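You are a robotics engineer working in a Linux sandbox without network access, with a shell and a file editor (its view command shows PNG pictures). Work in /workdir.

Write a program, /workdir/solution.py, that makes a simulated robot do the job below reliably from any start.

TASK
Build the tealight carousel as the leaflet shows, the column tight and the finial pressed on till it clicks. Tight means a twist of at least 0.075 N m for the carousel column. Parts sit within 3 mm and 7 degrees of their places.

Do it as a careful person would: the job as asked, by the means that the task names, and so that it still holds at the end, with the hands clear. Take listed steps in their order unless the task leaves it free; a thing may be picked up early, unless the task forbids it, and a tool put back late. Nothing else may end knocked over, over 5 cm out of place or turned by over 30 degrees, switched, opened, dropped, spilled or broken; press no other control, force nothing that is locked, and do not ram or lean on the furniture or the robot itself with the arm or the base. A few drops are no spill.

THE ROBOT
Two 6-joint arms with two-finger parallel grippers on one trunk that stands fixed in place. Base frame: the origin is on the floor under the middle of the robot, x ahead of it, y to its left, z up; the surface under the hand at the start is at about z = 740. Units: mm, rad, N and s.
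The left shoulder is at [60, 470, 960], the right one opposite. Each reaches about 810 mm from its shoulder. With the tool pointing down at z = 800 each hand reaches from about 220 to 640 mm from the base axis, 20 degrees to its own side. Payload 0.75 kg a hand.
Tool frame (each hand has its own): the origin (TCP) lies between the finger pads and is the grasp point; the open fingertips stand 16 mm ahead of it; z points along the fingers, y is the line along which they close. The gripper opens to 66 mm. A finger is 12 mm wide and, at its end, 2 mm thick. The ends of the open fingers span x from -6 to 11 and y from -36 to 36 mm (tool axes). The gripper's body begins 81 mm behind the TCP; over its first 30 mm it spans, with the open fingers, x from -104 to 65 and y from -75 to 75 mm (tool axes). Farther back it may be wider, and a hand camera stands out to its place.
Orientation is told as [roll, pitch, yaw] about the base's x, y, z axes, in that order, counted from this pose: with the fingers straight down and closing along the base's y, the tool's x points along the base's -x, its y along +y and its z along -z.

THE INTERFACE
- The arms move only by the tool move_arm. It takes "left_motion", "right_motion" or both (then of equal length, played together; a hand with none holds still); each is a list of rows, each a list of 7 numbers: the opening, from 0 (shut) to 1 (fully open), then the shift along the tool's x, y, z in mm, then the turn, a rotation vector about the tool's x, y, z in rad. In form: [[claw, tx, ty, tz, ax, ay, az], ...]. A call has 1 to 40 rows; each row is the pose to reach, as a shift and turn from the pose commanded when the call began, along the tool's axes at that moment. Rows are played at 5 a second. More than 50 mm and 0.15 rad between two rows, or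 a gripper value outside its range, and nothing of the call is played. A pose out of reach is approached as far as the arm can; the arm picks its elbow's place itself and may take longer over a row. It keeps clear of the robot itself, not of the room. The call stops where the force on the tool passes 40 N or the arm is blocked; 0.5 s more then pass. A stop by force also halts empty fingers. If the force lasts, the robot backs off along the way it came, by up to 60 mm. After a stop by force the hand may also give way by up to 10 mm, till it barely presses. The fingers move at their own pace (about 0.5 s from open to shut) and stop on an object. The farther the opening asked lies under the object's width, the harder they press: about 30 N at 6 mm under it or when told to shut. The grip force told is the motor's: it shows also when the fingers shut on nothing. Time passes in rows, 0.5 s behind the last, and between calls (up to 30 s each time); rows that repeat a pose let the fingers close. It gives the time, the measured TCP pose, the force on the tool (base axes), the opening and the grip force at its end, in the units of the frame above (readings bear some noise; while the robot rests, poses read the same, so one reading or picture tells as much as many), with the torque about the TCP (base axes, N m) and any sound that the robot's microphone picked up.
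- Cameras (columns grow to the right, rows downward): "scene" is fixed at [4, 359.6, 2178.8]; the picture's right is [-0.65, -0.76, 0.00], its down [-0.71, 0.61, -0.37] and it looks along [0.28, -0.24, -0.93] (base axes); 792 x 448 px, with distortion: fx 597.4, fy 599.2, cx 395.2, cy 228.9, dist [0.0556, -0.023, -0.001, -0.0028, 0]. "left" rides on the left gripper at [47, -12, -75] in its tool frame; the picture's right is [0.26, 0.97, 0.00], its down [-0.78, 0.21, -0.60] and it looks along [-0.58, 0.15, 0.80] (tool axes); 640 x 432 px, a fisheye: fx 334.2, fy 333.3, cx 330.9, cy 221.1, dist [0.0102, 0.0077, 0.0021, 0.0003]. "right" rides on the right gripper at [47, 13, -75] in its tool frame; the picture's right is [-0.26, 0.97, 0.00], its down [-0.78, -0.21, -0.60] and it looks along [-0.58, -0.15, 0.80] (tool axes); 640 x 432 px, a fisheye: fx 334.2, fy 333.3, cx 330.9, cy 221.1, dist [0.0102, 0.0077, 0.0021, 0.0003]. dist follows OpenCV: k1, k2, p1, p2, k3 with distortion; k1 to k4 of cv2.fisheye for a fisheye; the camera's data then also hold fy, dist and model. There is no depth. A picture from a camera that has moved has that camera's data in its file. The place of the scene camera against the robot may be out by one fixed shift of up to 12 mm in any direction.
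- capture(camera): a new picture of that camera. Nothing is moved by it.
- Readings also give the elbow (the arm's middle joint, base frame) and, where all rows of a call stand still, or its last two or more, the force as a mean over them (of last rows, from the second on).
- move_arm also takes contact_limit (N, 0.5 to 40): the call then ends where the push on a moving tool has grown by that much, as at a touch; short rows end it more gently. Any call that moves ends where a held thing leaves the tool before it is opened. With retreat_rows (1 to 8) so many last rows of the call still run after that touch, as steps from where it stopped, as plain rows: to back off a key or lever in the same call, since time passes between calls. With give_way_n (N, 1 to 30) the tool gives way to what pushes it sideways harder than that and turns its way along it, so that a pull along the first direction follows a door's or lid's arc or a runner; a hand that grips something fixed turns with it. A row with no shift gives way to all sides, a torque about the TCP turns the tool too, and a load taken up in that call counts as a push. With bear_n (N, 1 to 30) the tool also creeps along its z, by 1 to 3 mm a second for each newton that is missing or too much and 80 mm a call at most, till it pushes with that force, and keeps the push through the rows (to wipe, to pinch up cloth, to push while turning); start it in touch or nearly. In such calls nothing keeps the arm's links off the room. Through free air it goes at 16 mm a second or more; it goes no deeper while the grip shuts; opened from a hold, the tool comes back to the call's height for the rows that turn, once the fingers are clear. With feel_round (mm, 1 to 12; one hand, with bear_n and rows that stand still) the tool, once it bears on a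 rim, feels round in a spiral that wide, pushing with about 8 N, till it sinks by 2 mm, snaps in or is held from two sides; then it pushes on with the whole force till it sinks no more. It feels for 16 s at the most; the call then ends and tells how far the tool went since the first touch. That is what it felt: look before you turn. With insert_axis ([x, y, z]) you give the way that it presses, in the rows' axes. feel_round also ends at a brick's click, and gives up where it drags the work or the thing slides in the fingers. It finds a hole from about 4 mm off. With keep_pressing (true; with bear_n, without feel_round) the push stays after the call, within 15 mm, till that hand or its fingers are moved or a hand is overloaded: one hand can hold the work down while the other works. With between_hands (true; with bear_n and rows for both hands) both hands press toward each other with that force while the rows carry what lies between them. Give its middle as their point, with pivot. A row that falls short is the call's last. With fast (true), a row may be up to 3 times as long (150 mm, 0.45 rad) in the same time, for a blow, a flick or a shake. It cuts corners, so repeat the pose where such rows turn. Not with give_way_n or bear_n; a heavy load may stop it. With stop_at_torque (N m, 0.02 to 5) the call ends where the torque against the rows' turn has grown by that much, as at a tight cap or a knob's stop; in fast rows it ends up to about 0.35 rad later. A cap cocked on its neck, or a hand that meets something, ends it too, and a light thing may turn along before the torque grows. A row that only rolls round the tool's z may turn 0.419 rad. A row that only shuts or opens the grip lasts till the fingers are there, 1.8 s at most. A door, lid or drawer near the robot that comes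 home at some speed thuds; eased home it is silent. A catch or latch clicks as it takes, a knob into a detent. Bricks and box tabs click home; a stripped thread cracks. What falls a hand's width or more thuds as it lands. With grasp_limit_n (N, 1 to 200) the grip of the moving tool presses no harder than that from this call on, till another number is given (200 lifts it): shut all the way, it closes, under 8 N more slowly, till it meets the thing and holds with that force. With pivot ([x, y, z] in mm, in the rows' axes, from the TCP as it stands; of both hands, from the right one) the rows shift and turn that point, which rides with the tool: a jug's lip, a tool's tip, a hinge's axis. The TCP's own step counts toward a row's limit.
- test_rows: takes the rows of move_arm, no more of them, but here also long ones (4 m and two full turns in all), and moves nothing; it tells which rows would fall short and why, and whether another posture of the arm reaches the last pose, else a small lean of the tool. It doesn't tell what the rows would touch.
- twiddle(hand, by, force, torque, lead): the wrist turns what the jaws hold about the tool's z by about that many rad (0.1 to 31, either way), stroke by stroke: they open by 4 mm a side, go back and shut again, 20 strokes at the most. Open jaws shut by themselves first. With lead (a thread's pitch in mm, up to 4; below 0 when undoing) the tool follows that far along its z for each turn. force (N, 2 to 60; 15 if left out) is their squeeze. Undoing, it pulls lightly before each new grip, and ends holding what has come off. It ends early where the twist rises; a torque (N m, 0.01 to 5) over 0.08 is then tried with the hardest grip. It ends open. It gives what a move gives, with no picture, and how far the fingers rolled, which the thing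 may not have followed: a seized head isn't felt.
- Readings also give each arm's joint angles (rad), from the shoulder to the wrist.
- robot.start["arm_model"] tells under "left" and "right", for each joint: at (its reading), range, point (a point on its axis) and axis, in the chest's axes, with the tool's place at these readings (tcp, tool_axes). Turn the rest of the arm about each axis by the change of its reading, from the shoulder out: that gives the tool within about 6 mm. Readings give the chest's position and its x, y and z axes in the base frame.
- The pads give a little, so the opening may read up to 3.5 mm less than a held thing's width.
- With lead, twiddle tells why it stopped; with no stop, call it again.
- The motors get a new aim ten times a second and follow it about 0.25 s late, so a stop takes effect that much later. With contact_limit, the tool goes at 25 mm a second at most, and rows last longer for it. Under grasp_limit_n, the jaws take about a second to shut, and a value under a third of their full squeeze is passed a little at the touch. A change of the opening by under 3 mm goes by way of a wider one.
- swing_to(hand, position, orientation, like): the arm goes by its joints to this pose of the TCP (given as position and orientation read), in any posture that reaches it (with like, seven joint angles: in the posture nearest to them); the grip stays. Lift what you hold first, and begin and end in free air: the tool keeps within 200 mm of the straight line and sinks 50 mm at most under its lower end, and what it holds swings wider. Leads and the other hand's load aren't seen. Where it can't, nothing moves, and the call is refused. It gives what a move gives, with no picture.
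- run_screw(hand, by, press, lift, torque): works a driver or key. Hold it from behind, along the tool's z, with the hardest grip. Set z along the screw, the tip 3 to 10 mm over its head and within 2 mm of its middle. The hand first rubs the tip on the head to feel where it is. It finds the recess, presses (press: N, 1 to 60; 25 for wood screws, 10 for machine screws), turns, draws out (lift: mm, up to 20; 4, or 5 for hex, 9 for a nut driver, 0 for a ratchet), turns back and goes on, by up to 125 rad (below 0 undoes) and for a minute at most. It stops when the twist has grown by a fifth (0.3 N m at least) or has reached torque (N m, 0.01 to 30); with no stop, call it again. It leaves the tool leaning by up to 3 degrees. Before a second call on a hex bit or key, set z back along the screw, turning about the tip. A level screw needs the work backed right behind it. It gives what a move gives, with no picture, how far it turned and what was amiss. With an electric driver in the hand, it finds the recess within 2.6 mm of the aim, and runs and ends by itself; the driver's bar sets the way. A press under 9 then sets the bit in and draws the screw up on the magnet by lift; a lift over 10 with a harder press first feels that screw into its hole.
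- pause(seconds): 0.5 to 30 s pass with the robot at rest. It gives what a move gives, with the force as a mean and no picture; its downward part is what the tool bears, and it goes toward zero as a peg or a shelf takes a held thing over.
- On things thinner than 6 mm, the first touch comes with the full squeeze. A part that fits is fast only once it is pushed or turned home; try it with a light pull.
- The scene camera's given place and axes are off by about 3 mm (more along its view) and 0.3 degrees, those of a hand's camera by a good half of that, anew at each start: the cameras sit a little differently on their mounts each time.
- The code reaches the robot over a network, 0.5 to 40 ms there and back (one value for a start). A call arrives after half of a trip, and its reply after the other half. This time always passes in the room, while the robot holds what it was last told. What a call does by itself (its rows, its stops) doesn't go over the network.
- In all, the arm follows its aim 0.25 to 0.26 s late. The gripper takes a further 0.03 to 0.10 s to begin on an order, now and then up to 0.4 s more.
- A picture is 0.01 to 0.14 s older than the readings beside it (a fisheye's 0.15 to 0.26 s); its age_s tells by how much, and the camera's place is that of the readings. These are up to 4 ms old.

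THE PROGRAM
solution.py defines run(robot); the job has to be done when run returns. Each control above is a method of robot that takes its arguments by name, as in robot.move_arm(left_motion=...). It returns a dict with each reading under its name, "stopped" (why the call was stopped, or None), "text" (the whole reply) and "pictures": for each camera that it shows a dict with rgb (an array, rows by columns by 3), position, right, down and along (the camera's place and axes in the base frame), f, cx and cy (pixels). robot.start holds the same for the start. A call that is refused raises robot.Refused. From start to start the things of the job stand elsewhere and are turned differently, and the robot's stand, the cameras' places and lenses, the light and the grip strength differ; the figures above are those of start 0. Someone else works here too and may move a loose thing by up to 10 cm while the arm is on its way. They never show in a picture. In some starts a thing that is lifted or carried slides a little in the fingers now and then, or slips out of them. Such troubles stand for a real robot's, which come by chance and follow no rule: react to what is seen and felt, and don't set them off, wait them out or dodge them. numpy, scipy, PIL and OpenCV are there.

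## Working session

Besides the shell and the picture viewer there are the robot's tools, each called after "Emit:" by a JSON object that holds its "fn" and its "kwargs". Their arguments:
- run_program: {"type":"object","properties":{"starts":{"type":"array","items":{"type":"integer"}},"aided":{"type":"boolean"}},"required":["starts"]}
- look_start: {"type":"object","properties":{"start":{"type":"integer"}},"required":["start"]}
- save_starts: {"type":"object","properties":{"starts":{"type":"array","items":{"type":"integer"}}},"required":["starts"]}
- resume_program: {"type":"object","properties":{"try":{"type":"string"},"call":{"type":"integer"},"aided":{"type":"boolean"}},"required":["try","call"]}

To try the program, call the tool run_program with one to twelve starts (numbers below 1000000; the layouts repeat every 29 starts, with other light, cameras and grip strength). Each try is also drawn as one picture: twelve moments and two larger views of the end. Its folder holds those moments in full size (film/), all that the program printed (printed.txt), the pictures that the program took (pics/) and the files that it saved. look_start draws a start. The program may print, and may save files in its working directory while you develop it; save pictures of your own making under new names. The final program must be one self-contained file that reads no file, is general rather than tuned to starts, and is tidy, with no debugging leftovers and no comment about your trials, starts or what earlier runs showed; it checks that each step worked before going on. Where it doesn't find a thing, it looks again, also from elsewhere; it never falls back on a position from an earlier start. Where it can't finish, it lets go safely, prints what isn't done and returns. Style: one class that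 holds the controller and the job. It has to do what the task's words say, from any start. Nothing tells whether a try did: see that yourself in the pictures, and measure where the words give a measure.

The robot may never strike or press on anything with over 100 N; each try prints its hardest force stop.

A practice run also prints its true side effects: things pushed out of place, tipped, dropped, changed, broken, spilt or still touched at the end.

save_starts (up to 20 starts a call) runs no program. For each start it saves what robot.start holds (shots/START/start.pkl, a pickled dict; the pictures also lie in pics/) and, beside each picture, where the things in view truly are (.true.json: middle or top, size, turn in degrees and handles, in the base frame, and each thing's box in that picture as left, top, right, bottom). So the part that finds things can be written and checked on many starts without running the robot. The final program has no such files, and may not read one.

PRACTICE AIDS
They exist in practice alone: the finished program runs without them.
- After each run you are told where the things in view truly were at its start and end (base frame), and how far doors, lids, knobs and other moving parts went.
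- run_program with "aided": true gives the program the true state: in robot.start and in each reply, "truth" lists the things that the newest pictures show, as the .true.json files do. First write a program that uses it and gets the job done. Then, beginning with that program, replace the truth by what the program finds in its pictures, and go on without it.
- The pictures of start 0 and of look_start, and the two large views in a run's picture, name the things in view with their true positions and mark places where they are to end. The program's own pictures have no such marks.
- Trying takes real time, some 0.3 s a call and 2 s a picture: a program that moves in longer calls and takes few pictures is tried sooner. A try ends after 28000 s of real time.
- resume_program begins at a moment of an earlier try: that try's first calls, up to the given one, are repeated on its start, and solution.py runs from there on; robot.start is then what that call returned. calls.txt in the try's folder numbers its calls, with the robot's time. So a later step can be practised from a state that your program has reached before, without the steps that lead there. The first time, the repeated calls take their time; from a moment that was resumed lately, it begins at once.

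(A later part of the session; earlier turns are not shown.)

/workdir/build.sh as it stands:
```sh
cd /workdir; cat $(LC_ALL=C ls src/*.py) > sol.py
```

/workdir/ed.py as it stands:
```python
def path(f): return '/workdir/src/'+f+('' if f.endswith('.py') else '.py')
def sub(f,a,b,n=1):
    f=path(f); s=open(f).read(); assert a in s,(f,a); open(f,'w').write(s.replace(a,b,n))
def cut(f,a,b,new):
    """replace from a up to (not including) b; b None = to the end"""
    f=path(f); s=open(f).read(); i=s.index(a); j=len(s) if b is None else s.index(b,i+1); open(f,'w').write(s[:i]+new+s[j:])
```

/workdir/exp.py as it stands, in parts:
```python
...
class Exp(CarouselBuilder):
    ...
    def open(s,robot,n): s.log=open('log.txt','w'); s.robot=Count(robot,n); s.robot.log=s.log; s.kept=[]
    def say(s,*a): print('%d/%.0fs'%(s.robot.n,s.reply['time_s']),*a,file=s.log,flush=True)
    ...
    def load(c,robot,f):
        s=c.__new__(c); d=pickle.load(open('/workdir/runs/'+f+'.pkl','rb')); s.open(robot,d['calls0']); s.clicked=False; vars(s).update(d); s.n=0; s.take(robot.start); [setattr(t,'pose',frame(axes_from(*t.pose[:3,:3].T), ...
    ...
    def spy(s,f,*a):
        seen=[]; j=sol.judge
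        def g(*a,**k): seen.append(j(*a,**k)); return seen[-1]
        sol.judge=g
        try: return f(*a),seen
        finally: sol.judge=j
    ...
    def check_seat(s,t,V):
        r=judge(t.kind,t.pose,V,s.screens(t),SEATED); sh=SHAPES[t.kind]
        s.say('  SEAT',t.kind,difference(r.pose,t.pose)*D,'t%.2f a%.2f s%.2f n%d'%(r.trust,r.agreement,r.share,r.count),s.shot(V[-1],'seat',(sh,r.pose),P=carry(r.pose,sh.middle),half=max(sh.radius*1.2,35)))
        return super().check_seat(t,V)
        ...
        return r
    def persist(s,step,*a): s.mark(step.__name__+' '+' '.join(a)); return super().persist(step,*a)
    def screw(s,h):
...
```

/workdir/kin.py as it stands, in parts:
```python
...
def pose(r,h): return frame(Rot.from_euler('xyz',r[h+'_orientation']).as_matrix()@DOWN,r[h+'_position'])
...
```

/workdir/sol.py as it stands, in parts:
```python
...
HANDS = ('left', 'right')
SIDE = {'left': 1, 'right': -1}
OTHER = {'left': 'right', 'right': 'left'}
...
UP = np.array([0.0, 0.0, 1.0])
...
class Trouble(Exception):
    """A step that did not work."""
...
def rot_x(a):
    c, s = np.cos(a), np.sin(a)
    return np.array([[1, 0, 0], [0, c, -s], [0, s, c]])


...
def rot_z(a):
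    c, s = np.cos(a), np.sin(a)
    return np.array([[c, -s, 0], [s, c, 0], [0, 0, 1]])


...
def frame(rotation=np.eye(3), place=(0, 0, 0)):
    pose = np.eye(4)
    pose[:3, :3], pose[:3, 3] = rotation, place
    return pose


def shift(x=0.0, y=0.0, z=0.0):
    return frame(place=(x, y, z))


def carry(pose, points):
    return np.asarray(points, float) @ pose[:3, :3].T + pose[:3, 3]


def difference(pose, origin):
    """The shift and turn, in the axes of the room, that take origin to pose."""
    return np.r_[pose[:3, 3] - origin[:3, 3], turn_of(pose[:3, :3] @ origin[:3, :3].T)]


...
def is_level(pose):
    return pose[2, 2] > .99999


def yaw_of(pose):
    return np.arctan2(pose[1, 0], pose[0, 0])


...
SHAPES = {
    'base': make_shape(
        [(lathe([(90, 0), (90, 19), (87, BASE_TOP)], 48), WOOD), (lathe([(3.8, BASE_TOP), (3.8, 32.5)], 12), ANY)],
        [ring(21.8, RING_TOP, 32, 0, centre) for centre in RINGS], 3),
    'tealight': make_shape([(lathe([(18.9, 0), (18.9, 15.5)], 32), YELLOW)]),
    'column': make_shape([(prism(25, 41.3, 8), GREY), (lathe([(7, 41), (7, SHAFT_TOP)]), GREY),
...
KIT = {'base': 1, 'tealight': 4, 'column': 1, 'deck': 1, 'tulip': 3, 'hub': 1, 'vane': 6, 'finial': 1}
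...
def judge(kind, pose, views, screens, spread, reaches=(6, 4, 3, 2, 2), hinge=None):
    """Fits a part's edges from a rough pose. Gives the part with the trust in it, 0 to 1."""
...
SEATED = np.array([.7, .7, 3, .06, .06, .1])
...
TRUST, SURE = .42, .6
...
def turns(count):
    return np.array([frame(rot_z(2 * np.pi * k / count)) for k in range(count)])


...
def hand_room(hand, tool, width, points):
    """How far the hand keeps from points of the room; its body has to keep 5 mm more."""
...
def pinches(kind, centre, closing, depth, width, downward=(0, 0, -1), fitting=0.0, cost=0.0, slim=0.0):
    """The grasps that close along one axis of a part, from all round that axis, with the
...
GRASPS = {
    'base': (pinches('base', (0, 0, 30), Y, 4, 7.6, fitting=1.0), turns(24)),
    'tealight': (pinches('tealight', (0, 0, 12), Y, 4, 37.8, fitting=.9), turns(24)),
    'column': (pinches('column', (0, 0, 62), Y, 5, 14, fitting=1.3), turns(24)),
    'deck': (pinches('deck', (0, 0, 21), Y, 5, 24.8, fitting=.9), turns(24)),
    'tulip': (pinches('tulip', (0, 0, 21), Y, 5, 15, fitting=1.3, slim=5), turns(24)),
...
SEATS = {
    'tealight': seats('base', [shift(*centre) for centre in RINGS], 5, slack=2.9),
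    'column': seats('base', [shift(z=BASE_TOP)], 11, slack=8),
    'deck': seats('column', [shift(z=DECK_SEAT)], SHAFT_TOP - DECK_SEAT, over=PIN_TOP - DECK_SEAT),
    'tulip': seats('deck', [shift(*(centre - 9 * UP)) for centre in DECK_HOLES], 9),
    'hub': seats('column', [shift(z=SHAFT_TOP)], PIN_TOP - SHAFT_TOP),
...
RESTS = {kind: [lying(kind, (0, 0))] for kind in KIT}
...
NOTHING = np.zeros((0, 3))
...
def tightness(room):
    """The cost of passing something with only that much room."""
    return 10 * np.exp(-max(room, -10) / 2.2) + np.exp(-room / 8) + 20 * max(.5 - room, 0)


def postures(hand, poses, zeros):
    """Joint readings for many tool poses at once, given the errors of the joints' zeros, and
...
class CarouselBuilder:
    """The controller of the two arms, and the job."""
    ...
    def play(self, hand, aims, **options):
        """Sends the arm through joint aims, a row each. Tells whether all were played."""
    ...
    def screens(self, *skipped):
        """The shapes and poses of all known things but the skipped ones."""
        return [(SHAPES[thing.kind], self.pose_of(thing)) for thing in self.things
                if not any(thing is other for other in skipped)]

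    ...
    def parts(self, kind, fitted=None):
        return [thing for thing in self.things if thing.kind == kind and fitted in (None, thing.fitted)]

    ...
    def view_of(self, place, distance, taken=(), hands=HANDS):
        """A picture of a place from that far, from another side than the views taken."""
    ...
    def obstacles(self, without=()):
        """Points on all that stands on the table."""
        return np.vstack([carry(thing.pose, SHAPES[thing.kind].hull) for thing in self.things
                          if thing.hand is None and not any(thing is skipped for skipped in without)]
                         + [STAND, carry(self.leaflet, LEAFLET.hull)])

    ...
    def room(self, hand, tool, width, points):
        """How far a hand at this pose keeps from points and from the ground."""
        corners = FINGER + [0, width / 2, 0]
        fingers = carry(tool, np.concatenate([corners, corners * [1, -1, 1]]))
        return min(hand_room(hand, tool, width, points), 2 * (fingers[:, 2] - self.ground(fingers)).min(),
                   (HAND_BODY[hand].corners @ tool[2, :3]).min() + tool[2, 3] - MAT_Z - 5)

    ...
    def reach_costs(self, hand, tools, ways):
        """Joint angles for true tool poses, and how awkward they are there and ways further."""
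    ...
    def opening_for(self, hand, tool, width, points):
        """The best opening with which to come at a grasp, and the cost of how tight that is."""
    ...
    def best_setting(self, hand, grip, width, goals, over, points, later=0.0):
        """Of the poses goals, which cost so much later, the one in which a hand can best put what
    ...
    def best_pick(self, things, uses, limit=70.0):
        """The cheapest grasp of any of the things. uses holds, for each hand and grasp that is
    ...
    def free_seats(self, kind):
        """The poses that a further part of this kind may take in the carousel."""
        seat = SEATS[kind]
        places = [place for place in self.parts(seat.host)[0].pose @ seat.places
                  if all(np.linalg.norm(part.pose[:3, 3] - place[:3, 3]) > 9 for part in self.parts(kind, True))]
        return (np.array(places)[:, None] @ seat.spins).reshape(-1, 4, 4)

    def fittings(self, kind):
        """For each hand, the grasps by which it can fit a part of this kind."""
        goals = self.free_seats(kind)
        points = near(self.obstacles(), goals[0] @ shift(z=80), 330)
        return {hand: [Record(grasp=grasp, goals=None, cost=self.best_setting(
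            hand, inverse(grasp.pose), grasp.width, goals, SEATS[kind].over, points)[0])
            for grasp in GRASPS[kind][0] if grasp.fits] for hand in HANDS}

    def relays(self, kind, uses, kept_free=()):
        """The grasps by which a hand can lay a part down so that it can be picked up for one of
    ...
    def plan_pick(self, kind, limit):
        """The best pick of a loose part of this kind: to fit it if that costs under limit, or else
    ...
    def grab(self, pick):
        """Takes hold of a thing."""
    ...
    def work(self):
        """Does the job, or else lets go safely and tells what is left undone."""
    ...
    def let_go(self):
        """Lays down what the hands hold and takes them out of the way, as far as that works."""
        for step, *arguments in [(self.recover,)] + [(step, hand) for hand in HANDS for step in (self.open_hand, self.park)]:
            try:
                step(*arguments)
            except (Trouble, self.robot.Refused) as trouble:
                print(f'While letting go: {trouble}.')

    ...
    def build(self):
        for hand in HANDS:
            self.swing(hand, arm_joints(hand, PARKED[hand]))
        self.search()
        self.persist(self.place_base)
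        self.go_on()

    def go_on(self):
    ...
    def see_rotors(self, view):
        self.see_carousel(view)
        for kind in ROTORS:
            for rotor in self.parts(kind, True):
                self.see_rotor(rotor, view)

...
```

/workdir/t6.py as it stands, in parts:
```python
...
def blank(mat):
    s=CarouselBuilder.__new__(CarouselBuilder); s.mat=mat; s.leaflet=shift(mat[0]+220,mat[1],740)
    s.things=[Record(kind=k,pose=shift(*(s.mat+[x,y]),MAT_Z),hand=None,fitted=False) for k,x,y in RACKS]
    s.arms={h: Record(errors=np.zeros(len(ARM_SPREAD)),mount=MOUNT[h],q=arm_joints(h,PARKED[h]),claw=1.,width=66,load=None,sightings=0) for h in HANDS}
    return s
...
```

```bash
cd /workdir; cat > t7.py <<'EOF'
from t6 import *
def land(kind,goal):
    r=np.degrees(np.arctan2(goal[2,1],goal[2,2])); i=(0 if -50<r<10 else 1 if r<0 else 2) if kind=='vane' else int(goal[2,2]<.5)
    return frame(rot_z(yaw_of(goal) if kind=='vane' or not i else np.arctan2(goal[1,2],goal[0,2])),[*carry(goal,SHAPES[kind].middle)[:2],748])@RESTS[kind][i][0]
def relay(s,p):
    t=p.thing; c,goal=s.best_setting(p.hand,inverse(p.grasp.pose),p.grasp.width,p.use.goals,10,s.obstacles([t]),p.use.later); t.pose=land(t.kind,goal)
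    return '>w%.0ff%.0fp%.0f'%(p.grasp.width,carry(goal,SHAPES[t.kind].corners)[:,2].min()-748,-np.degrees(np.arcsin(goal[2,0])))
for k in map(int,sys.argv[1:]):
    mat,things,L=pickle.load(open('v/stock%d.pkl'%k,'rb')); s=blank(mat); s.things=things; s.leaflet=L; b=s.parts('base')[0]; t0=time.time()
    g,bl=s.base_goal(b); out=['%d mat %s base %s'%(k,mat.round(),g.round())]; way=g-b.pose[:2,3]
    for t in bl:
        p=s.clearing_pick(t,g,way); out[0]+=' '+t.kind[:2]+('%.0f'%p.cost+relay(s,p) if p else 'NONE')
    b.pose[:2,3]=g; b.fitted=True
    for kind in list(KIT)[1:]:
        line=kind[:2]; n=m=0
        while s.parts(kind,False) and s.parts(SEATS[kind].host,True) and n<18:
            n+=1
            try: p=s.plan_pick(kind,16+8*m)
            except Trouble: line+=' NONE(%s)'%[(t.pose[:3,3].round(),round(np.degrees(np.arctan2(t.pose[2,1],t.pose[2,2])))) for t in s.parts(kind,False)]; break
            t=p.thing; u=p.use; roll=np.degrees(np.arctan2(t.pose[2,1],t.pose[2,2]))
            if kind=='vane' or p.cost>12 or u.goals is not None: line+=' %s%.0f'%(p.hand[0].upper(),p.cost)+('@%.0f'%roll if kind=='vane' else '')
            if u.goals is None:
                c,goal=s.best_setting(p.hand,inverse(p.grasp.pose),p.grasp.width,s.free_seats(kind),SEATS[kind].over,s.obstacles([t])); t.fitted=True; m=0
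                t.pose=frame(np.eye(3),goal[:3,3]) if kind=='hub' else goal
                if kind=='tulip': line+=' l%.0f'%np.degrees(p.grasp.lean)
            else: line+=relay(s,p); m+=1
        if len(line)>2: out.append(line)
    print(' | '.join(out),'%.0fs'%(time.time()-t0),flush=True)
EOF
cat > /tmp/e4.py <<'EOF'
import sys; sys.path.insert(0,'/workdir')
from ed import sub,cut
cut('f_job',"            kept_free = [(goal","            self.grab(pick)","""            pick = self.clearing_pick(thing, goal, way)
""")
sub('d_plan',"    def base_goal(self",'''    def clearing_pick(self, thing, goal, way):
        """The best pick to lay a thing down clear of the way that the base takes to goal."""
        kept_free = [(goal - way * share, 105) for share in (.5, 1)] + [(goal, 105 if thing.kind == 'tealight' else 170)]
        uses = [Record(grasp=grasp, cost=0.0) for grasp in GRASPS[thing.kind][0] if grasp.fits]
        return self.best_pick([thing], self.relays(thing.kind, dict.fromkeys(HANDS, uses), kept_free))

    def base_goal(self''')
EOF
python /tmp/e4.py; sh build.sh; (python t7.py 4 8 14 26 > v/f1.txt 2>&1 & python t7.py 21 22 11 0 > v/f2.txt 2>&1; wait); cat v/f1.txt v/f2.txt
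```

```text
4 mat [490.   7.] base [388. -18.] te9>w38f0p-0 | tu l-12 l-12 l-24 | va R4@5 L4@-0 R6@-32 R17@-32>w12f0p11 R5@-32 L52@139>w12f28p-13 L40@93>w13f0p-13 L30@93>w13f14p60 L6@-32 L57@138>w12f28p-13 L44@93>w13f0p-13 L36@93>w13f14p60 L11@-32 86s
8 mat [446.  -1.] base [398. -24.] | tu l-12 l-12 l-12 | va L17@-86>w13f7p4 R17@-38>w12f0p11 L16@-32>w12f0p11 R4@-19 R4@-32 L5@-32 L7@-34 L18@-29>w7f0p11 L8@-32 L23@-85>w13f7p4 L11@-32 56s
14 mat [459. -97.] base [357. -54.] te8>w38f0p-0 te8>w38f0p-0 | tu l-12 l-12 l-24 | va L19@-40>w12f0p11 R5@-31 L6@-32 L7@-30 L10@-0 R17@-88>w13f7p4 R4@-32 R18@-105>w13f7p4 R5@-32 34s
26 mat [514. -56.] base [412. -48.] te8>w38f0p-0 | tu l-12 l-12 l-24 | va L19@-87>w13f7p4 R17@-87>w13f7p4 R5@-32 L6@-32 L16@-32 R18@-87>w13f7p4 R5@-32 L23@-40>w14f0p11 L11@-32 R28@-87>w14f0p11 R6@-32 74s
21 mat [452.  -9.] base [368.  -6.] te8>w38f0p-0 | tu l-12 l-24 l-24 | hu NONE([(array([ 747., -259.,  740.]), 0)]) 9s
22 mat [450.  -7.] base [366. -12.] te8>w38f0p-0 | tu l-12 l-12 l-24 | va R17@-86>w13f7p4 L8@-2 R4@-32 L5@-30 R5@-40 L8@-1 R11@-39 26s
11 mat [506. -44.] base [410. -54.] te9>w38f0p-0 | tu l-12 l-12 l-24 | va R10@-47 L5@-28 R8@-29 R18@-36>w14f0p11 R5@-32 L26@4>w7f0p11 L12@-32 L63@-33>w12f0p11 NONE([(array([543.,  16., 761.]), -32)]) 46s
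0 mat [449.  13.] base [389. -12.] | tu l-12 l-12 l-12 | va R25@-87>w13f7p4 L10@-32 R6@-21 L8@-1 L9@-33 L18@-87>w13f7p4 L6@-32 R35@-111>w14f7p-13 R24@-87>w13f7p4 R26@-32>w14f0p11 R7@-32 59s
```

```bash
cd /workdir; cat > /tmp/d2.py <<'EOF'
import sys; sys.path.insert(0,'/workdir')
from t6 import *
d=pickle.load(open('runs/032_start4/m16.pkl','rb')); s=CarouselBuilder.__new__(CarouselBuilder); vars(s).update(d)
uses=s.fittings('vane'); laid=s.relays('vane',uses)
G=GRASPS['vane'][0]
t=s.parts('vane',False)[0]; pts=s.obstacles([t])
for i,g in enumerate(G):
    tool=t.pose@g.pose
    if tool[2,2]<-.45:
        tight=s.opening_for('left',tool,g.width,pts)[0]
        if tight<40:
            print(i,'lean %.0f w%.0f tilt %.0f/%.0f tight %.1f reach %.1f gc %.1f'%(np.degrees(g.lean),g.width,np.degrees(np.arcsin(tool[2,0])),np.degrees(np.arcsin(tool[2,1])),tight,s.reach_costs('left',tool[None],[])[1][0],g.cost),
              ['%.0f(r%.0f p%.0f z%.0f)'%(u.cost,np.degrees(np.arctan2(u.goals[0][2,1],u.goals[0][2,2])),-np.degrees(np.arcsin(u.goals[0][2,0])),carry(u.goals[0],SHAPES['vane'].corners)[:,2].min()-748) for u in laid['left'] if u.grasp is g])
d=pickle.load(open('v/stock21.pkl','rb')); s=blank(d[0]); s.things=d[1]; s.leaflet=d[2]; t=s.parts('hub')[0]; print(np.degrees(yaw_of(t.pose)))
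for g in GRASPS['hub'][0]:
    for sp in turns(6):
        tool=t.pose@sp@g.pose; w=tool[:3,3]-tool[:3,2]*HAND_LENGTH-SHOULDER['right']
        if np.linalg.norm(w)<625 and tool[2,2]<-.3: print(np.degrees(g.lean).round(),np.linalg.norm(w).round(),s.room('right',tool,66,NOTHING).round(),s.room('right',tool,66,s.obstacles([t])).round(),postures('right',tool[None],np.zeros(6))[0])
EOF
python /tmp/d2.py
```

```text
46 lean -12 w12 tilt -11/14 tight 33.0 reach inf gc 2.6 ['48(r93 p-13 z28)']
58 lean 0 w14 tilt 1/-16 tight 29.3 reach 1.2 gc 2.6 ['44(r93 p-13 z7)']
107 lean -180 w12 tilt -1/-14 tight 8.3 reach 0.3 gc 2.6 ['48(r93 p-13 z28)']
108 lean -168 w12 tilt 11/-14 tight 35.9 reach 0.7 gc 2.6 ['47(r93 p-13 z21)']
118 lean -180 w14 tilt -1/16 tight 29.1 reach 0.8 gc 2.6 ['44(r93 p-13 z7)']
-1.1894430942323402
-72.0 621.0 -38.0 -38.0 [[ 0.55  1.6   0.2  -1.34  1.05  1.66]]
-72.0 544.0 -37.0 -37.0 [[ 0.22  1.18  1.11  2.52  0.47 -2.67]]
-60.0 622.0 -18.0 -18.0 [[ 0.52  1.53  0.2  -1.06  1.05  1.45]]
-60.0 553.0 -18.0 -18.0 [[ 0.23  1.14  1.04  1.84  0.24 -1.99]]
-48.0 573.0 2.0 2.0 [[ 0.24  1.16  0.86  0.57  0.36 -0.72]]
-36.0 602.0 10.0 10.0 [[ 0.26  1.33  0.41  0.2   0.8  -0.34]]
36.0 597.0 9.0 5.0 [[0.26 1.27 0.55 0.21 0.72 2.78]]
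48.0 569.0 -18.0 -20.0 [[0.24 1.15 0.9  0.63 0.33 2.36]]
60.0 621.0 -55.0 -55.0 [[ 0.52  1.55  0.2  -1.07  1.05 -1.67]]
60.0 550.0 -54.0 -54.0 [[0.23 1.14 1.06 1.93 0.25 1.06]]
72.0 621.0 -89.0 -89.0 [[ 0.55  1.61  0.2  -1.34  1.05 -1.47]]
72.0 544.0 -89.0 -89.0 [[0.22 1.19 1.11 2.54 0.48 0.46]]
```

```bash
cd /workdir; cat > /tmp/e5.py <<'EOF'
import sys; sys.path.insert(0,'/workdir')
from ed import sub,cut
sub('b4_reach',"(pinches('hub', (0, 0, 13), X, 6, 53.9, fitting=.9), turns(6))","""(pinches('hub', (0, 0, 13), X, 6, 53.9, fitting=.9)
            + pinches('hub', (0, 0, 7), X, -10, 53.9, fitting=.9, cost=6), turns(6))""")
sub('b4_reach',"[30, 60, 90, 120, 150, 210, 240, 270, 300, 330]","[30, 42, 60, 90, 120, 150]) + [[0], [np.pi]]).ravel(")
sub('b4_reach',"for roll in np.radians([30, 42","for roll in (np.radians([30, 42")
sub('b4_reach',"ravel() for grasp in pinches(\n                 'vane', (18, 0, 6.4), rot_x(roll) @ Y, 3, np.abs(rot_x(roll) @ Y) @ [0, 6.7, 12.8], rot_x(roll) @ UP,\n                 cost=3 * abs(np.sin(2 * roll)))]",
 "ravel()\n                for grasp in pinches('vane', (18, 0, 6.4), rot_x(roll) @ Y, 3, np.abs(rot_x(roll) @ Y) @ [0, 6.7, 12.8],\n                                     rot_x(roll) @ UP, cost=3 * abs(np.sin(2 * roll)))]")
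sub('e_hand',"min(grasp.width - 4, 3 if grasp.cost else 99) <","(3 if 7 < grasp.width < 14.5 and grasp.cost else grasp.width - 4) <")
sub('d_plan',"- 555).clip(0) / 25)","- 555).clip(0) / 16)")
cut('d_plan',"            later = np.full((len(spots)","            for grasp in GRASPS[kind][0]:\n                falls",'''            later = self.pick_costs(poses @ rests[0], {hand: uses[hand] + laid[hand] for hand in HANDS}, points)
            if kind != 'vane' and is_level(rests[0]):
                later = later.reshape(len(spots), -1).min(1).repeat(len(yaws))
''')
sub('d_plan',"    def relays(self",'''    def pick_costs(self, poses, uses, points):
        """What it would cost to pick a part up from each of these poses, alike but for their turn."""
        options = [(np.full(len(poses), np.inf), None, None)]
        for hand, use in ((hand, use) for hand in HANDS for use in uses[hand] if use.cost < 40):
            tools = poses @ use.grasp.pose
            if tools[0, 2, 2] < -.45:
                cost = self.reach_costs(hand, tools, [-use.grasp.approach * tools[:, :3, 2]])[1]
                options.append((cost + use.cost + use.grasp.cost + 2 * (1 + tools[0, 2, 2])
                                + self.opening_for(hand, tools[0], use.grasp.width, NOTHING)[0], hand, use.grasp))
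        costs = np.array([option[0] for option in options])
        for i, best in enumerate(costs.argmin(0)):
            if best:
                _, hand, grasp = options[best]
                costs[:, i] += tightness(hand_room(hand, poses[i] @ grasp.pose, grasp.width + 14, points))
        return costs.min(0)

    def relays(self''')
sub('d_plan',"    def fittings(self",'''    def seat_costs(self, kind, hand):
        """How awkward it is at best for a hand to reach each of the free seats of a kind."""
        goals = self.free_seats(kind)
        costs = np.min([self.reach_costs(hand, goals @ grasp.pose, [40 * UP])[1] for grasp in GRASPS[kind][0] if grasp.fits], 0)
        spins = len(SEATS[kind].spins)
        return costs.reshape(-1, spins).min(1).repeat(spins).clip(0, 8)

    def fittings(self''')
sub('e_hand','''            cost, goal = self.best_setting(hand, arm.grip, arm.width, self.free_seats(kind), seat.over, self.obstacles())
''','''            cost, goal = self.best_seat(hand, kind, arm.grip, arm.width, self.obstacles())
''')
sub('d_plan',"    def fittings(self",'''    def best_seat(self, hand, kind, grip, width, points):
        """The free seat that a hand should fill, with its cost; it leaves the other hand those that suit it."""
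        theirs = self.seat_costs(kind, OTHER[hand]) * any(
            SIDE[hand] * thing.pose[1, 3] < 0 for thing in self.parts(kind, False) if not thing.hand)
        return self.best_setting(hand, grip, width, self.free_seats(kind), SEATS[kind].over, points, theirs.max() - theirs)

    def fittings(self''')
EOF
python /tmp/e5.py; sh build.sh; sed -i "s/c,goal=s.best_setting(p.hand,inverse(p.grasp.pose),p.grasp.width,s.free_seats(kind),SEATS\[kind\].over,s.obstacles(\[t\]))/t.hand=p.hand; c,goal=s.best_seat(p.hand,kind,inverse(p.grasp.pose),p.grasp.width,s.obstacles([t])); t.hand=None; line+='(%.0f)'%c if c>8 else ''/" t7.py; python /tmp/d2.py | head -30;  (python t7.py 4 8 > v/f1.txt 2>&1 & python t7.py 21 11 > v/f2.txt 2>&1; wait); cat v/f1.txt v/f2.txt
```

```text
46 lean -12 w12 tilt -11/14 tight 33.0 reach inf gc 2.6 ['49(r93 p-13 z28)']
56 lean -36 w14 tilt -35/2 tight 8.6 reach inf gc 3.0 ['51(r93 p-13 z14)']
57 lean -24 w14 tilt -23/2 tight 5.3 reach 5.5 gc 3.0 ['47(r93 p-13 z7)']
58 lean -12 w14 tilt -11/2 tight 3.0 reach 3.2 gc 3.0 ['46(r93 p-13 z7)']
59 lean 0 w14 tilt 1/2 tight 1.8 reach 2.0 gc 3.0 ['46(r93 p-13 z14)']
71 lean 0 w14 tilt 1/-16 tight 29.3 reach 1.2 gc 2.6 ['46(r93 p-13 z7)']
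120 lean -180 w12 tilt -1/-14 tight 8.3 reach 0.3 gc 2.6 ['49(r93 p-13 z28)']
121 lean -168 w12 tilt 11/-14 tight 35.9 reach 0.7 gc 2.6 ['48(r93 p-13 z21)']
131 lean -180 w14 tilt -1/-2 tight 1.8 reach 0.4 gc 3.0 ['46(r93 p-13 z14)']
132 lean -168 w14 tilt 11/-2 tight 3.1 reach 0.9 gc 3.0 ['45(r93 p-13 z7)']
133 lean -156 w14 tilt 23/-2 tight 5.8 reach 3.7 gc 3.0 ['45(r93 p-13 z7)']
142 lean 168 w14 tilt -13/-2 tight 3.2 reach 0.4 gc 3.0 ['47(r93 p-13 z14)']
143 lean -180 w14 tilt -1/16 tight 29.1 reach 0.8 gc 2.6 ['44(r93 p-13 z7)']
-1.1894430942323402
-72.0 621.0 -38.0 -38.0 [[ 0.55  1.6   0.2  -1.34  1.05  1.66]]
-72.0 544.0 -37.0 -37.0 [[ 0.22  1.18  1.11  2.52  0.47 -2.67]]
-60.0 622.0 -18.0 -18.0 [[ 0.52  1.53  0.2  -1.06  1.05  1.45]]
-60.0 553.0 -18.0 -18.0 [[ 0.23  1.14  1.04  1.84  0.24 -1.99]]
-48.0 573.0 2.0 2.0 [[ 0.24  1.16  0.86  0.57  0.36 -0.72]]
-36.0 602.0 10.0 10.0 [[ 0.26  1.33  0.41  0.2   0.8  -0.34]]
36.0 597.0 9.0 5.0 [[0.26 1.27 0.55 0.21 0.72 2.78]]
48.0 569.0 -18.0 -20.0 [[0.24 1.15 0.9  0.63 0.33 2.36]]
60.0 621.0 -55.0 -55.0 [[ 0.52  1.55  0.2  -1.07  1.05 -1.67]]
60.0 550.0 -54.0 -54.0 [[0.23 1.14 1.06 1.93 0.25 1.06]]
72.0 621.0 -89.0 -89.0 [[ 0.55  1.61  0.2  -1.34  1.05 -1.47]]
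72.0 544.0 -89.0 -89.0 [[0.22 1.19 1.11 2.54 0.48 0.46]]
-72.0 614.0 -39.0 -39.0 [[ 0.57  1.6   0.2  -1.34  1.07  1.67]]
-72.0 530.0 -38.0 -38.0 [[ 0.21  1.14  1.21  2.57  0.52 -2.73]]
-60.0 615.0 -16.0 -16.0 [[ 0.54  1.53  0.2  -1.06  1.07  1.46]]
-60.0 539.0 -16.0 -16.0 [[ 0.22  1.09  1.14  2.02  0.27 -2.18]]
4 mat [490.   7.] base [388. -18.] te9>w38f0p-0 | tu l-12 l-12 l-24 | va R4@5 L4@-0 R6@-32 R17@-32>w12f0p11 R5@-32 L47@139>w14f7p-13 L41@93>w13f14p60 L9@-32 L47@138>w14f14p-13 L35@93>w13f14p60 L6@-32 76s
8 mat [446.  -1.] base [398. -24.] | tu l-12 l-12 l-12 | va L17@-86>w13f7p4 R17@-38>w12f0p11 R4@-32 R4@-19 L5@-32 L7@-34 L18@-29>w7f0p11 L8@-32 L24@-85>w13f7p4 L11@-32(9) 47s
21 mat [452.  -9.] base [356.  -6.] te8>w38f0p-0 | tu l-12 l-24 l-24 | hu NONE([(array([ 747., -259.,  740.]), 0)]) 8s
11 mat [506. -44.] base [404.  -6.] te9>w38f0p-0 te8>w38f0p-0 te8>w38f0p-0 | te(8) | tu l-12 l-24 l-24 | va R10@-47 L5@-28 R8@-29 L10@4 R19@-36>w14f0p11 R6@-32 L65@-33>w12f0p11 L14@-32 40s
```

```bash
cd /workdir; sh build.sh; cat > /tmp/d3.py <<'EOF'
import sys; sys.path.insert(0,'/workdir')
from t6 import *
G=GRASPS['vane'][0]; s=blank(np.array([490.,7])); up=RESTS['vane'][3][0]
for i,g in enumerate(G):
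    tool=shift(490,200,748)@up@g.pose
    if tool[2,2]<-.45 and abs(tool[2,1])<.1:
        print(i,'lean %.0f tilt %.0f'%(np.degrees(g.lean),np.degrees(np.arcsin(tool[2,0]))),'tight %.1f'%s.opening_for('left',tool,g.width,NOTHING)[0],
          [('%.2f'%t[2,2],'%.0f'%s.room('left',t,g.width+14,NOTHING)) for r in RESTS['vane'][0][4:] for t in [shift(490,200,748)@r@g.pose]])
d=pickle.load(open('v/stock21.pkl','rb')); s=blank(d[0]); s.things=d[1]; s.leaflet=d[2]; t=s.parts('hub')[0]
for g in GRASPS['hub'][0]:
    for sp in turns(6):
        tool=t.pose@sp@g.pose; q,c=postures('right',tool[None],np.zeros(6))
        if c[0]<np.inf and tool[2,2]<-.3: print(np.degrees(g.lean).round(),g.cost,s.opening_for('right',tool,53.9,s.obstacles([t])),q,c,[postures('right',(shift(*w)@tool)[None],np.zeros(6)) for w in (-g.approach*tool[:3,2],30*UP)])
EOF
python /tmp/d3.py; python -c "
import pickle,numpy as np
d=pickle.load(open('/workdir/shots/0/start.pkl','rb')); print([ (j['range']) for j in d['arm_model']['right']['joints']] if 'joints' in d['arm_model']['right'] else d['arm_model']['right'])"
```

```text
56 lean -36 tilt -36 tight 3.2 [('1.00', '-214'), ('0.98', '-203'), ('0.91', '-182')]
57 lean -24 tilt -24 tight 2.2 [('0.97', '-213'), ('0.91', '-191'), ('0.81', '-160')]
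58 lean -12 tilt -12 tight 1.4 [('0.91', '-202'), ('0.81', '-169'), ('0.67', '-129')]
59 lean 0 tilt 0 tight 1.0 [('0.80', '-180'), ('0.67', '-138'), ('0.50', '-90')]
131 lean -180 tilt 0 tight 1.0 [('0.80', '-197'), ('0.67', '-160'), ('0.50', '-141')]
132 lean -168 tilt 12 tight 1.5 [('0.91', '-214'), ('0.81', '-186'), ('0.67', '-152')]
133 lean -156 tilt 24 tight 2.3 [('0.97', '-220'), ('0.91', '-203'), ('0.81', '-178')]
142 lean 168 tilt -12 tight 1.4 [('0.66', '-171'), ('0.50', '-149'), ('0.31', '-121')]
-48.0 0.0 (np.float64(4.611987738195299), 66.0) [[ 0.24  1.16  0.86  0.57  0.36 -0.72]] [6.11] [(array([[ 0.23,  0.96,  1.16,  0.79,  0.29, -0.96]]), array([inf])), (array([[ 0.24,  1.09,  0.89,  0.52,  0.39, -0.66]]), array([4.58]))]
48.0 0.0 (inf, 66.0) [[0.24 1.15 0.9  0.63 0.33 2.36]] [6.53] [(array([[0.22, 0.95, 1.19, 0.86, 0.27, 2.1 ]]), array([inf])), (array([[0.24, 1.08, 0.93, 0.57, 0.36, 2.43]]), array([5.11]))]
-48.0 6.0 (np.float64(1.2349921389321836), 66.0) [[ 0.24  1.1   0.97  0.66  0.32 -0.82]] [5.33] [(array([[ 0.22,  0.92,  1.23,  0.88,  0.27, -1.05]]), array([inf])), (array([[ 0.24,  1.03,  0.99,  0.59,  0.35, -0.74]]), array([4.06]))]
{'at': [0.91193, 0.31416, 0.0, 1.29102, 0.00122, 1.5591, 0.90635], 'range': [[-3.05433, 3.05433], [-1.81514, 1.22173], [0.0, 0.0], [0.03491, 3.10669], [-3.05433, 3.05433], [-1.8326, 2.19911], [-3.05433, 3.05433]], 'point': [[60.0, -470.0, -48.1], [60.0, -470.0, 0.0], [60.0, -470.0, 0.0], [151.4, -351.9, 266.9], [273.8, -193.9, 260.0], [335.0, -114.9, 256.6], [333.5, -116.7, 151.9]], 'axis': [[0.0, 0.0, 1.0], [-0.7906, 0.6123, 0.0], [0.0, 0.0, 0.0], [-0.7906, 0.6123, 0.0], [0.6119, 0.7902, -0.0344], [-0.7906, 0.6123, 0.0012], [-0.0148, -0.0172, -0.9997]], 'slides': [False, False, False, False, False, False, False], 'tcp':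 [332.1, -118.3, 56.9], 'tool_axes': [[-0.9999, -0.0045, 0.0141], [-0.0048, 0.9998, -0.0171], [-0.014, -0.0172, -0.9998]]}
```

```bash
cd /workdir; cat > /tmp/e6.py <<'EOF'
import sys; sys.path.insert(0,'/workdir')
from ed import sub,cut
sub('b4_reach',"EASY_LOW = np.array([-1.9, -1.4, .5, -2.4, .3, -2.8])","EASY_LOW = np.array([-1.9, -1.4, .5, -2.4, .22, -2.8])")
cut('f_job',"    def go_on(self):","    def persist(",'''    def go_on(self):
        for _ in range(3):
            for kind in SEATS:
                while len(self.parts(kind, True)) < KIT[kind]:
                    self.persist(self.add, kind)
                if kind == 'column' and not self.tight:
                    self.persist(self.tighten)
            self.persist(self.inspect)
            if not self.undone():
                return
        raise Trouble('a part does not stay in its place')

    def undone(self):
        return [f'{count - len(self.parts(kind, True))} x {kind} not fitted' for kind, count in KIT.items()
                if len(self.parts(kind, True)) < count] + ['column not tightened'] * (not self.tight)

''')
cut('f_job',"    def work(self):","    def let_go",'''    def work(self):
        """Does the job, or else tells what is left undone; the hands end empty and out of the way."""
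        try:
            self.build()
            print('The carousel is built.')
        except (Trouble, self.robot.Refused) as trouble:
            print(f'Not done, as {trouble}: {", ".join(self.undone()) or "the last check"}.')
        finally:
            self.let_go()

''')
sub('f_job',"    def tighten(self",'''    def inspect(self, attempt):
        """Looks at the carousel from three sides, and closer at each part that seems amiss."""
        middle, views = self.parts('base')[0].pose[:3, 3] + 70 * UP, []
        for _ in range(3):
            for view in self.view_of(middle, 270, views):
                self.see_rotors(view)
                views.append(view)
        for thing in [thing for thing in self.things if thing.fitted and thing.kind in SEATS]:
            seen = judge(thing.kind, thing.pose, views, self.screens(thing), SEATED)
            if seen.count > 60 and seen.trust < .3 or seen.trust > SURE and (seen.pose - thing.pose)[2, 3] > 3:
                self.check_seat(thing, views)
        return True

    def tighten(self''')
EOF
python /tmp/e6.py; sh build.sh
python - <<'EOF'
s=open('/workdir/exp.py').read()
s=s.replace("""    def persist(s""","""    def play(s,h,aims,**k):
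        r=super().play(h,aims,**k); a=s.arms[h]
        with open('play.txt','a') as f: print(s.robot.n,h[0],int(r),len(aims),*['%.4f'%x for x in (*a.q,*(a.aim-a.q))],*['%.1f'%x for x in (*s.tool(h)[:3,3],*a.force,a.width)],file=f)
        return r
    def inspect(s,a):
        r,seen=s.spy(super().inspect,a); T=[t for t in s.things if t.fitted and t.kind in SEATS]
        s.say('INSPECT',' '.join('%s:t%.0f,n%d,z%.1f,r%.0f'%(t.kind[:2],100*x.trust,x.count,(x.pose-t.pose)[2,3],np.degrees(np.linalg.norm(difference(x.pose,t.pose)[3:5]))) for t,x in zip(T,seen[-len(T):]))); return r
    def persist(s""")
open('/workdir/exp.py','w').write(s)
EOF
python t7.py 21; python -c "
import ast;ast.parse(open('/workdir/exp.py').read())"
```

```text
21 mat [452.  -9.] base [356.  -6.] te8>w38f0p-0 | tu l-12 l-24 l-24 | va L4@-6 R8@-2 L8@-2 R18@-87>w13f7p4 R5@-32 L26@-87>w13f14p4 L5@-32 R47@138>w14f14p-13 R31@93>w13f14p60 R7@-32 61s
```

```bash
cd /workdir && ls && cat solution.py && cat exp.py && cat build.sh lg.sh && wc -l src/*.py sol.py && ls runs | tail -20
```

```text
__pycache__
an1.py
an10.py
an11.py
an2.py
an3.py
an4.py
an5.py
an6.py
an7.py
an7b.py
an8.py
an9.py
build.sh
cal.pkl
dev.py
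ed.py
exp.py
full.py
grid.py
kin.py
lb.py
lg.sh
mont.py
om.py
pics
plot.py
runs
shots
shp.py
sol.py
solution.py
src
start0
t1.py
t10.py
t11.py
t12.py
t13.py
t2.py
t3.py
t4.py
t5.py
t6.py
t6all.sh
t7.py
t8.py
t9.py
v
views0.pkl
vp.pkl
vw.py
import sys; sys.path.insert(0,'/workdir')
from exp import *
def run(robot):
    s=Exp(robot); s.guard(s.work)
import sys; sys.path.insert(0,'.')
import importlib.util,shutil,os,pickle,time,traceback
shutil.copy('/workdir/sol.py','sol.py')
import sol
from sol import *
sys.path.append('/workdir')
from kin import dump_views
import vw
np.set_printoptions(precision=1,suppress=True,linewidth=170)
D=np.array([1,1,1,57.3,57.3,57.3])
class Count:
    def __init__(s,robot,n=0): s.r=robot; s.n=n; s.start=robot.start; s.Refused=robot.Refused; s.log=None
    def __getattr__(s,name):
        def f(**k):
            s.n+=1; r=getattr(s.r,name)(**k)
            x={a:b for a,b in r.items() if b and not isinstance(b,list) and not a.startswith(('left','right','time','text','chest','pictures','truth'))}
            if name not in('move_arm','capture','swing_to') or k.get('bear_n'): x['text']=' | '.join(l for l in r['text'].split('\n') if not l.startswith(('left_','right_','chest','time')))
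            if x: print('   !!',s.n,name,x,file=s.log,flush=True)
            return r
        return f
class Exp(CarouselBuilder):
    n=0; nm=0
    def __init__(s,robot):
        s.open(robot,0); super().__init__(s.robot)
    def open(s,robot,n): s.log=open('log.txt','w'); s.robot=Count(robot,n); s.robot.log=s.log; s.kept=[]
    def say(s,*a): print('%d/%.0fs'%(s.robot.n,s.reply['time_s']),*a,file=s.log,flush=True)
    def shot(s,v,tag,*pairs,P=None,half=45):
        im,pr=vw.aimed(v,carry(v.tool,[8,0,22]) if P is None else P,half,360)
        for k,(sh,p) in enumerate(pairs):
            for u in pr(carry(p,sh.points[visible_edges(v,sh,p,[q for q in pairs if q[0] is not sh])])): cv2.circle(im,(int(u[0]*16),int(u[1]*16)),10,[(0,0,255),(255,0,0),(0,255,0)][k%3],-1,cv2.LINE_AA,4)
        cv2.putText(im,'%d %s'%(s.n,tag),(3,14),0,.5,(255,255,0)); cv2.imwrite('o%03d.jpg'%s.n,im[:,:,::-1]); s.n+=1; return '[o%d]'%(s.n-1)
    def mark(s,name):
        s.say('MARK m%d'%s.nm,name); s.nm+=1
        pickle.dump(dict({k:v for k,v in vars(s).items() if k not in('robot','scene','reply','log','kept')},calls0=s.robot.n),open('m%d.pkl'%(s.nm-1),'wb'))
    @classmethod
    def load(c,robot,f):
        s=c.__new__(c); d=pickle.load(open('/workdir/runs/'+f+'.pkl','rb')); s.open(robot,d['calls0']); s.clicked=False; vars(s).update(d); s.n=0; s.take(robot.start); [setattr(t,'pose',frame(axes_from(*t.pose[:3,:3].T),t.pose[:3,3])) for t in s.things]; return s
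    def look(s,h):
        v=super().look(h); s.last=None; v.call=s.robot.n
        if not v.on_grid: s.say('  (off grid)',getattr(v,'surprise',''))
        elif v.surprise>40: s.say('  (surprise %.0f)'%v.surprise,v.miss*D)
        dump_views([v],'v%04d.pkl'%s.robot.n,mat=s.mat,things=s.things,arms=s.arms); return v
    def survey(s,earlier=()):
        V=super().survey(earlier); s.say('survey',''.join('x' if v.on_grid else '.' for v in V))
        if not os.path.exists('survey.pkl'): dump_views(V,'survey.pkl',mat=s.mat,arms=None)
        return V
    def find(s,kind,views,centre=None,radius=None,fallen=False):
        r=super().find(kind,views,centre,radius,fallen)
        if centre is not None or not r or r.trust<.6:
            s.say(' find',kind,len(views),r and '%.2f %s %s'%(r.trust,r.pose[:3,3].round(),Rotation.from_matrix(r.pose[:3,:3]).as_euler('xyz',True).round()),r and s.shot(s.views_of(views,r.pose[:3,3])[0],'find',(SHAPES[kind],r.pose),P=carry(r.pose,SHAPES[kind].middle),half=max(SHAPES[kind].radius*1.2,35)))
        return r
    def spy(s,f,*a):
        seen=[]; j=sol.judge
        def g(*a,**k): seen.append(j(*a,**k)); return seen[-1]
        sol.judge=g
        try: return f(*a),seen
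        finally: sol.judge=j
    def confirm(s,t,v,*a):
        p=t.pose; ok,seen=s.spy(super().confirm,t,v,*a); r=max(seen,key=lambda r:r.trust); sh=SHAPES[t.kind]; held=s.arms[v.hand].load
        o=s.shot(v,t.kind,(sh,r.pose),*([(SHAPES[held.kind],v.tool@s.arms[v.hand].grip)] if held else []),P=None if held and t.kind!='base' else carry(r.pose,sh.middle),half=max(sh.radius*1.2,35) if not held or t.kind=='base' else 45)
        s.say('  see',t.kind,'' if ok else 'NO',difference(r.pose,p)*D,'t%.2f a%.2f s%.2f n%d'%(r.trust,r.agreement,r.share,r.count),o); return ok
    def confirm_load(s,h,v):
        a=s.arms[h]; g=a.grip; ok,seen=s.spy(super().confirm_load,h,v); r=max(seen,key=lambda r:r.trust)
        s.say('  grip','' if ok else 'NO',difference(a.grip,g)*D,'t%.2f a%.2f s%.2f n%d w%.1f'%(r.trust,r.agreement,r.share,r.count,a.width),len(seen),s.shot(v,'held',(SHAPES[a.load.kind],v.tool@a.grip if ok else r.pose),half=60 if a.load.kind in('vane','column','deck') else 40)); return ok
    def see_rotor(s,t,v):
        p=t.pose; r=super().see_rotor(t,v); a=difference(t.pose,p)[5]*57.3
        if abs(a)>3: s.say('  turned',t.kind,'%.0f'%a)
        return r
    def check_seat(s,t,V):
        r=judge(t.kind,t.pose,V,s.screens(t),SEATED); sh=SHAPES[t.kind]
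        s.say('  SEAT',t.kind,difference(r.pose,t.pose)*D,'t%.2f a%.2f s%.2f n%d'%(r.trust,r.agreement,r.share,r.count),s.shot(V[-1],'seat',(sh,r.pose),P=carry(r.pose,sh.middle),half=max(sh.radius*1.2,35)))
        return super().check_seat(t,V)
    def close_in(s,p):
        s.say('PICK',p.thing.kind,p.hand,'lean %.0f w%.0f cost %.1f open %.0f'%(np.degrees(getattr(p.grasp,'lean',0)),p.grasp.width,getattr(p,'cost',0),p.opening),p.thing.pose[:3,3].round(),'roll %.0f'%np.degrees(np.arctan2(p.thing.pose[2,1],p.thing.pose[2,2])),'relay' if getattr(getattr(p,'use',0),'goals',None) is not None else '')
        super().close_in(p); s.say('  at',difference(s.tool(p.hand),p.thing.pose@p.held_at)*D)
    def settle(s,h,pose,point,axis,*a):
        n=s.robot.n; r=super().settle(h,pose,point,axis,*a); al,sd=s.miss(h,pose,point,axis); s.say('   settle',s.robot.n-n,'%.1f %.1f'%(al,np.linalg.norm(sd)),'turn',(difference(pose,s.tool(h))*D)[3:],'trim',s.arms[h].trim[3:5]*1000); return r
    def press_down(s,h,pose,point,entry,force):
        s.trace=[]; r=super().press_down(h,pose,point,entry,force); s.say('  pressed left %.1f'%r,' '.join(s.trace)); s.trace=None; return r
    def creep(s,h,pose,point,axis,ahead,*a,**k):
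        r=super().creep(h,pose,point,axis,ahead,*a,**k)
        if getattr(s,'trace',None) is not None: al,sd=s.miss(h,pose,point,axis); s.trace.append('%.1f(%.1f;%.0f)'%(al,np.linalg.norm(sd),s.leaning(h)))
        return r
    def play(s,h,aims,**k):
        r=super().play(h,aims,**k); a=s.arms[h]
        with open('play.txt','a') as f: print(s.robot.n,h[0],int(r),len(aims),*['%.4f'%x for x in (*a.q,*(a.aim-a.q))],*['%.1f'%x for x in (*s.tool(h)[:3,3],*a.force,a.width)],file=f)
        return r
    def inspect(s,a):
        r,seen=s.spy(super().inspect,a); T=[t for t in s.things if t.fitted and t.kind in SEATS]
        s.say('INSPECT',' '.join('%s:t%.0f,n%d,z%.1f,r%.0f'%(t.kind[:2],100*x.trust,x.count,(x.pose-t.pose)[2,3],np.degrees(np.linalg.norm(difference(x.pose,t.pose)[3:5]))) for t,x in zip(T,seen[-len(T):]))); return r
    def persist(s,step,*a): s.mark(step.__name__+' '+' '.join(a)); return super().persist(step,*a)
    def screw(s,h):
        r=super().screw(h); s.say('  screw',r,'q6 %.2f'%s.arms[h].q[5],s.arms[h].force); return r
    def note(s,t): s.say('TROUBLE',repr(t))
    def lay_down(s,h,*a): s.say(' lay down'); return super().lay_down(h,*a)
    def guard(s,f):
        try: f()
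        except Exception: traceback.print_exc(file=s.log); print(traceback.format_exc().split('\n')[-2])
        print('end',s.robot.n,'%.0fs'%s.reply['time_s'],'cpu %.0f'%time.process_time(),{k:len(s.parts(k,True)) for k in KIT if s.parts(k,True)})
cd /workdir; cat $(LC_ALL=C ls src/*.py) > sol.py
# usage: lg.sh RUNGLOB [from-call] [to-call]
for d in /workdir/runs/$1; do echo "== $d"; grep -v "settle\|  at \|see base  \|see deck  \|see hub  \|  grip  " $d/log.txt | awk -v a=${2:-0} -v b=${3:-99999} '{split($1,x,"/"); if (x[1]+0>0) c=x[1]+0; if (c>=a && c<=b) print}' | cut -c1-${W:-220}; done
   328 src/a_head.py
   167 src/b1_shapes.py
    62 src/b2_parts.py
    30 src/b3_sight.py
   177 src/b3x_colour.py
   160 src/b4_reach.py
   258 src/c_ctrl.py
   276 src/cf_find.py
   284 src/d_plan.py
   164 src/e_hand.py
   231 src/f_job.py
  2137 sol.py
  4274 total
030_start13
030_start14
030_start15
030_start16
030_start17
030_start18
030_start19
030_start20
031_start21
031_start22
031_start23
031_start24
031_start25
031_start26
031_start27
031_start28
032_start1
032_start2
032_start4
032_start5
```

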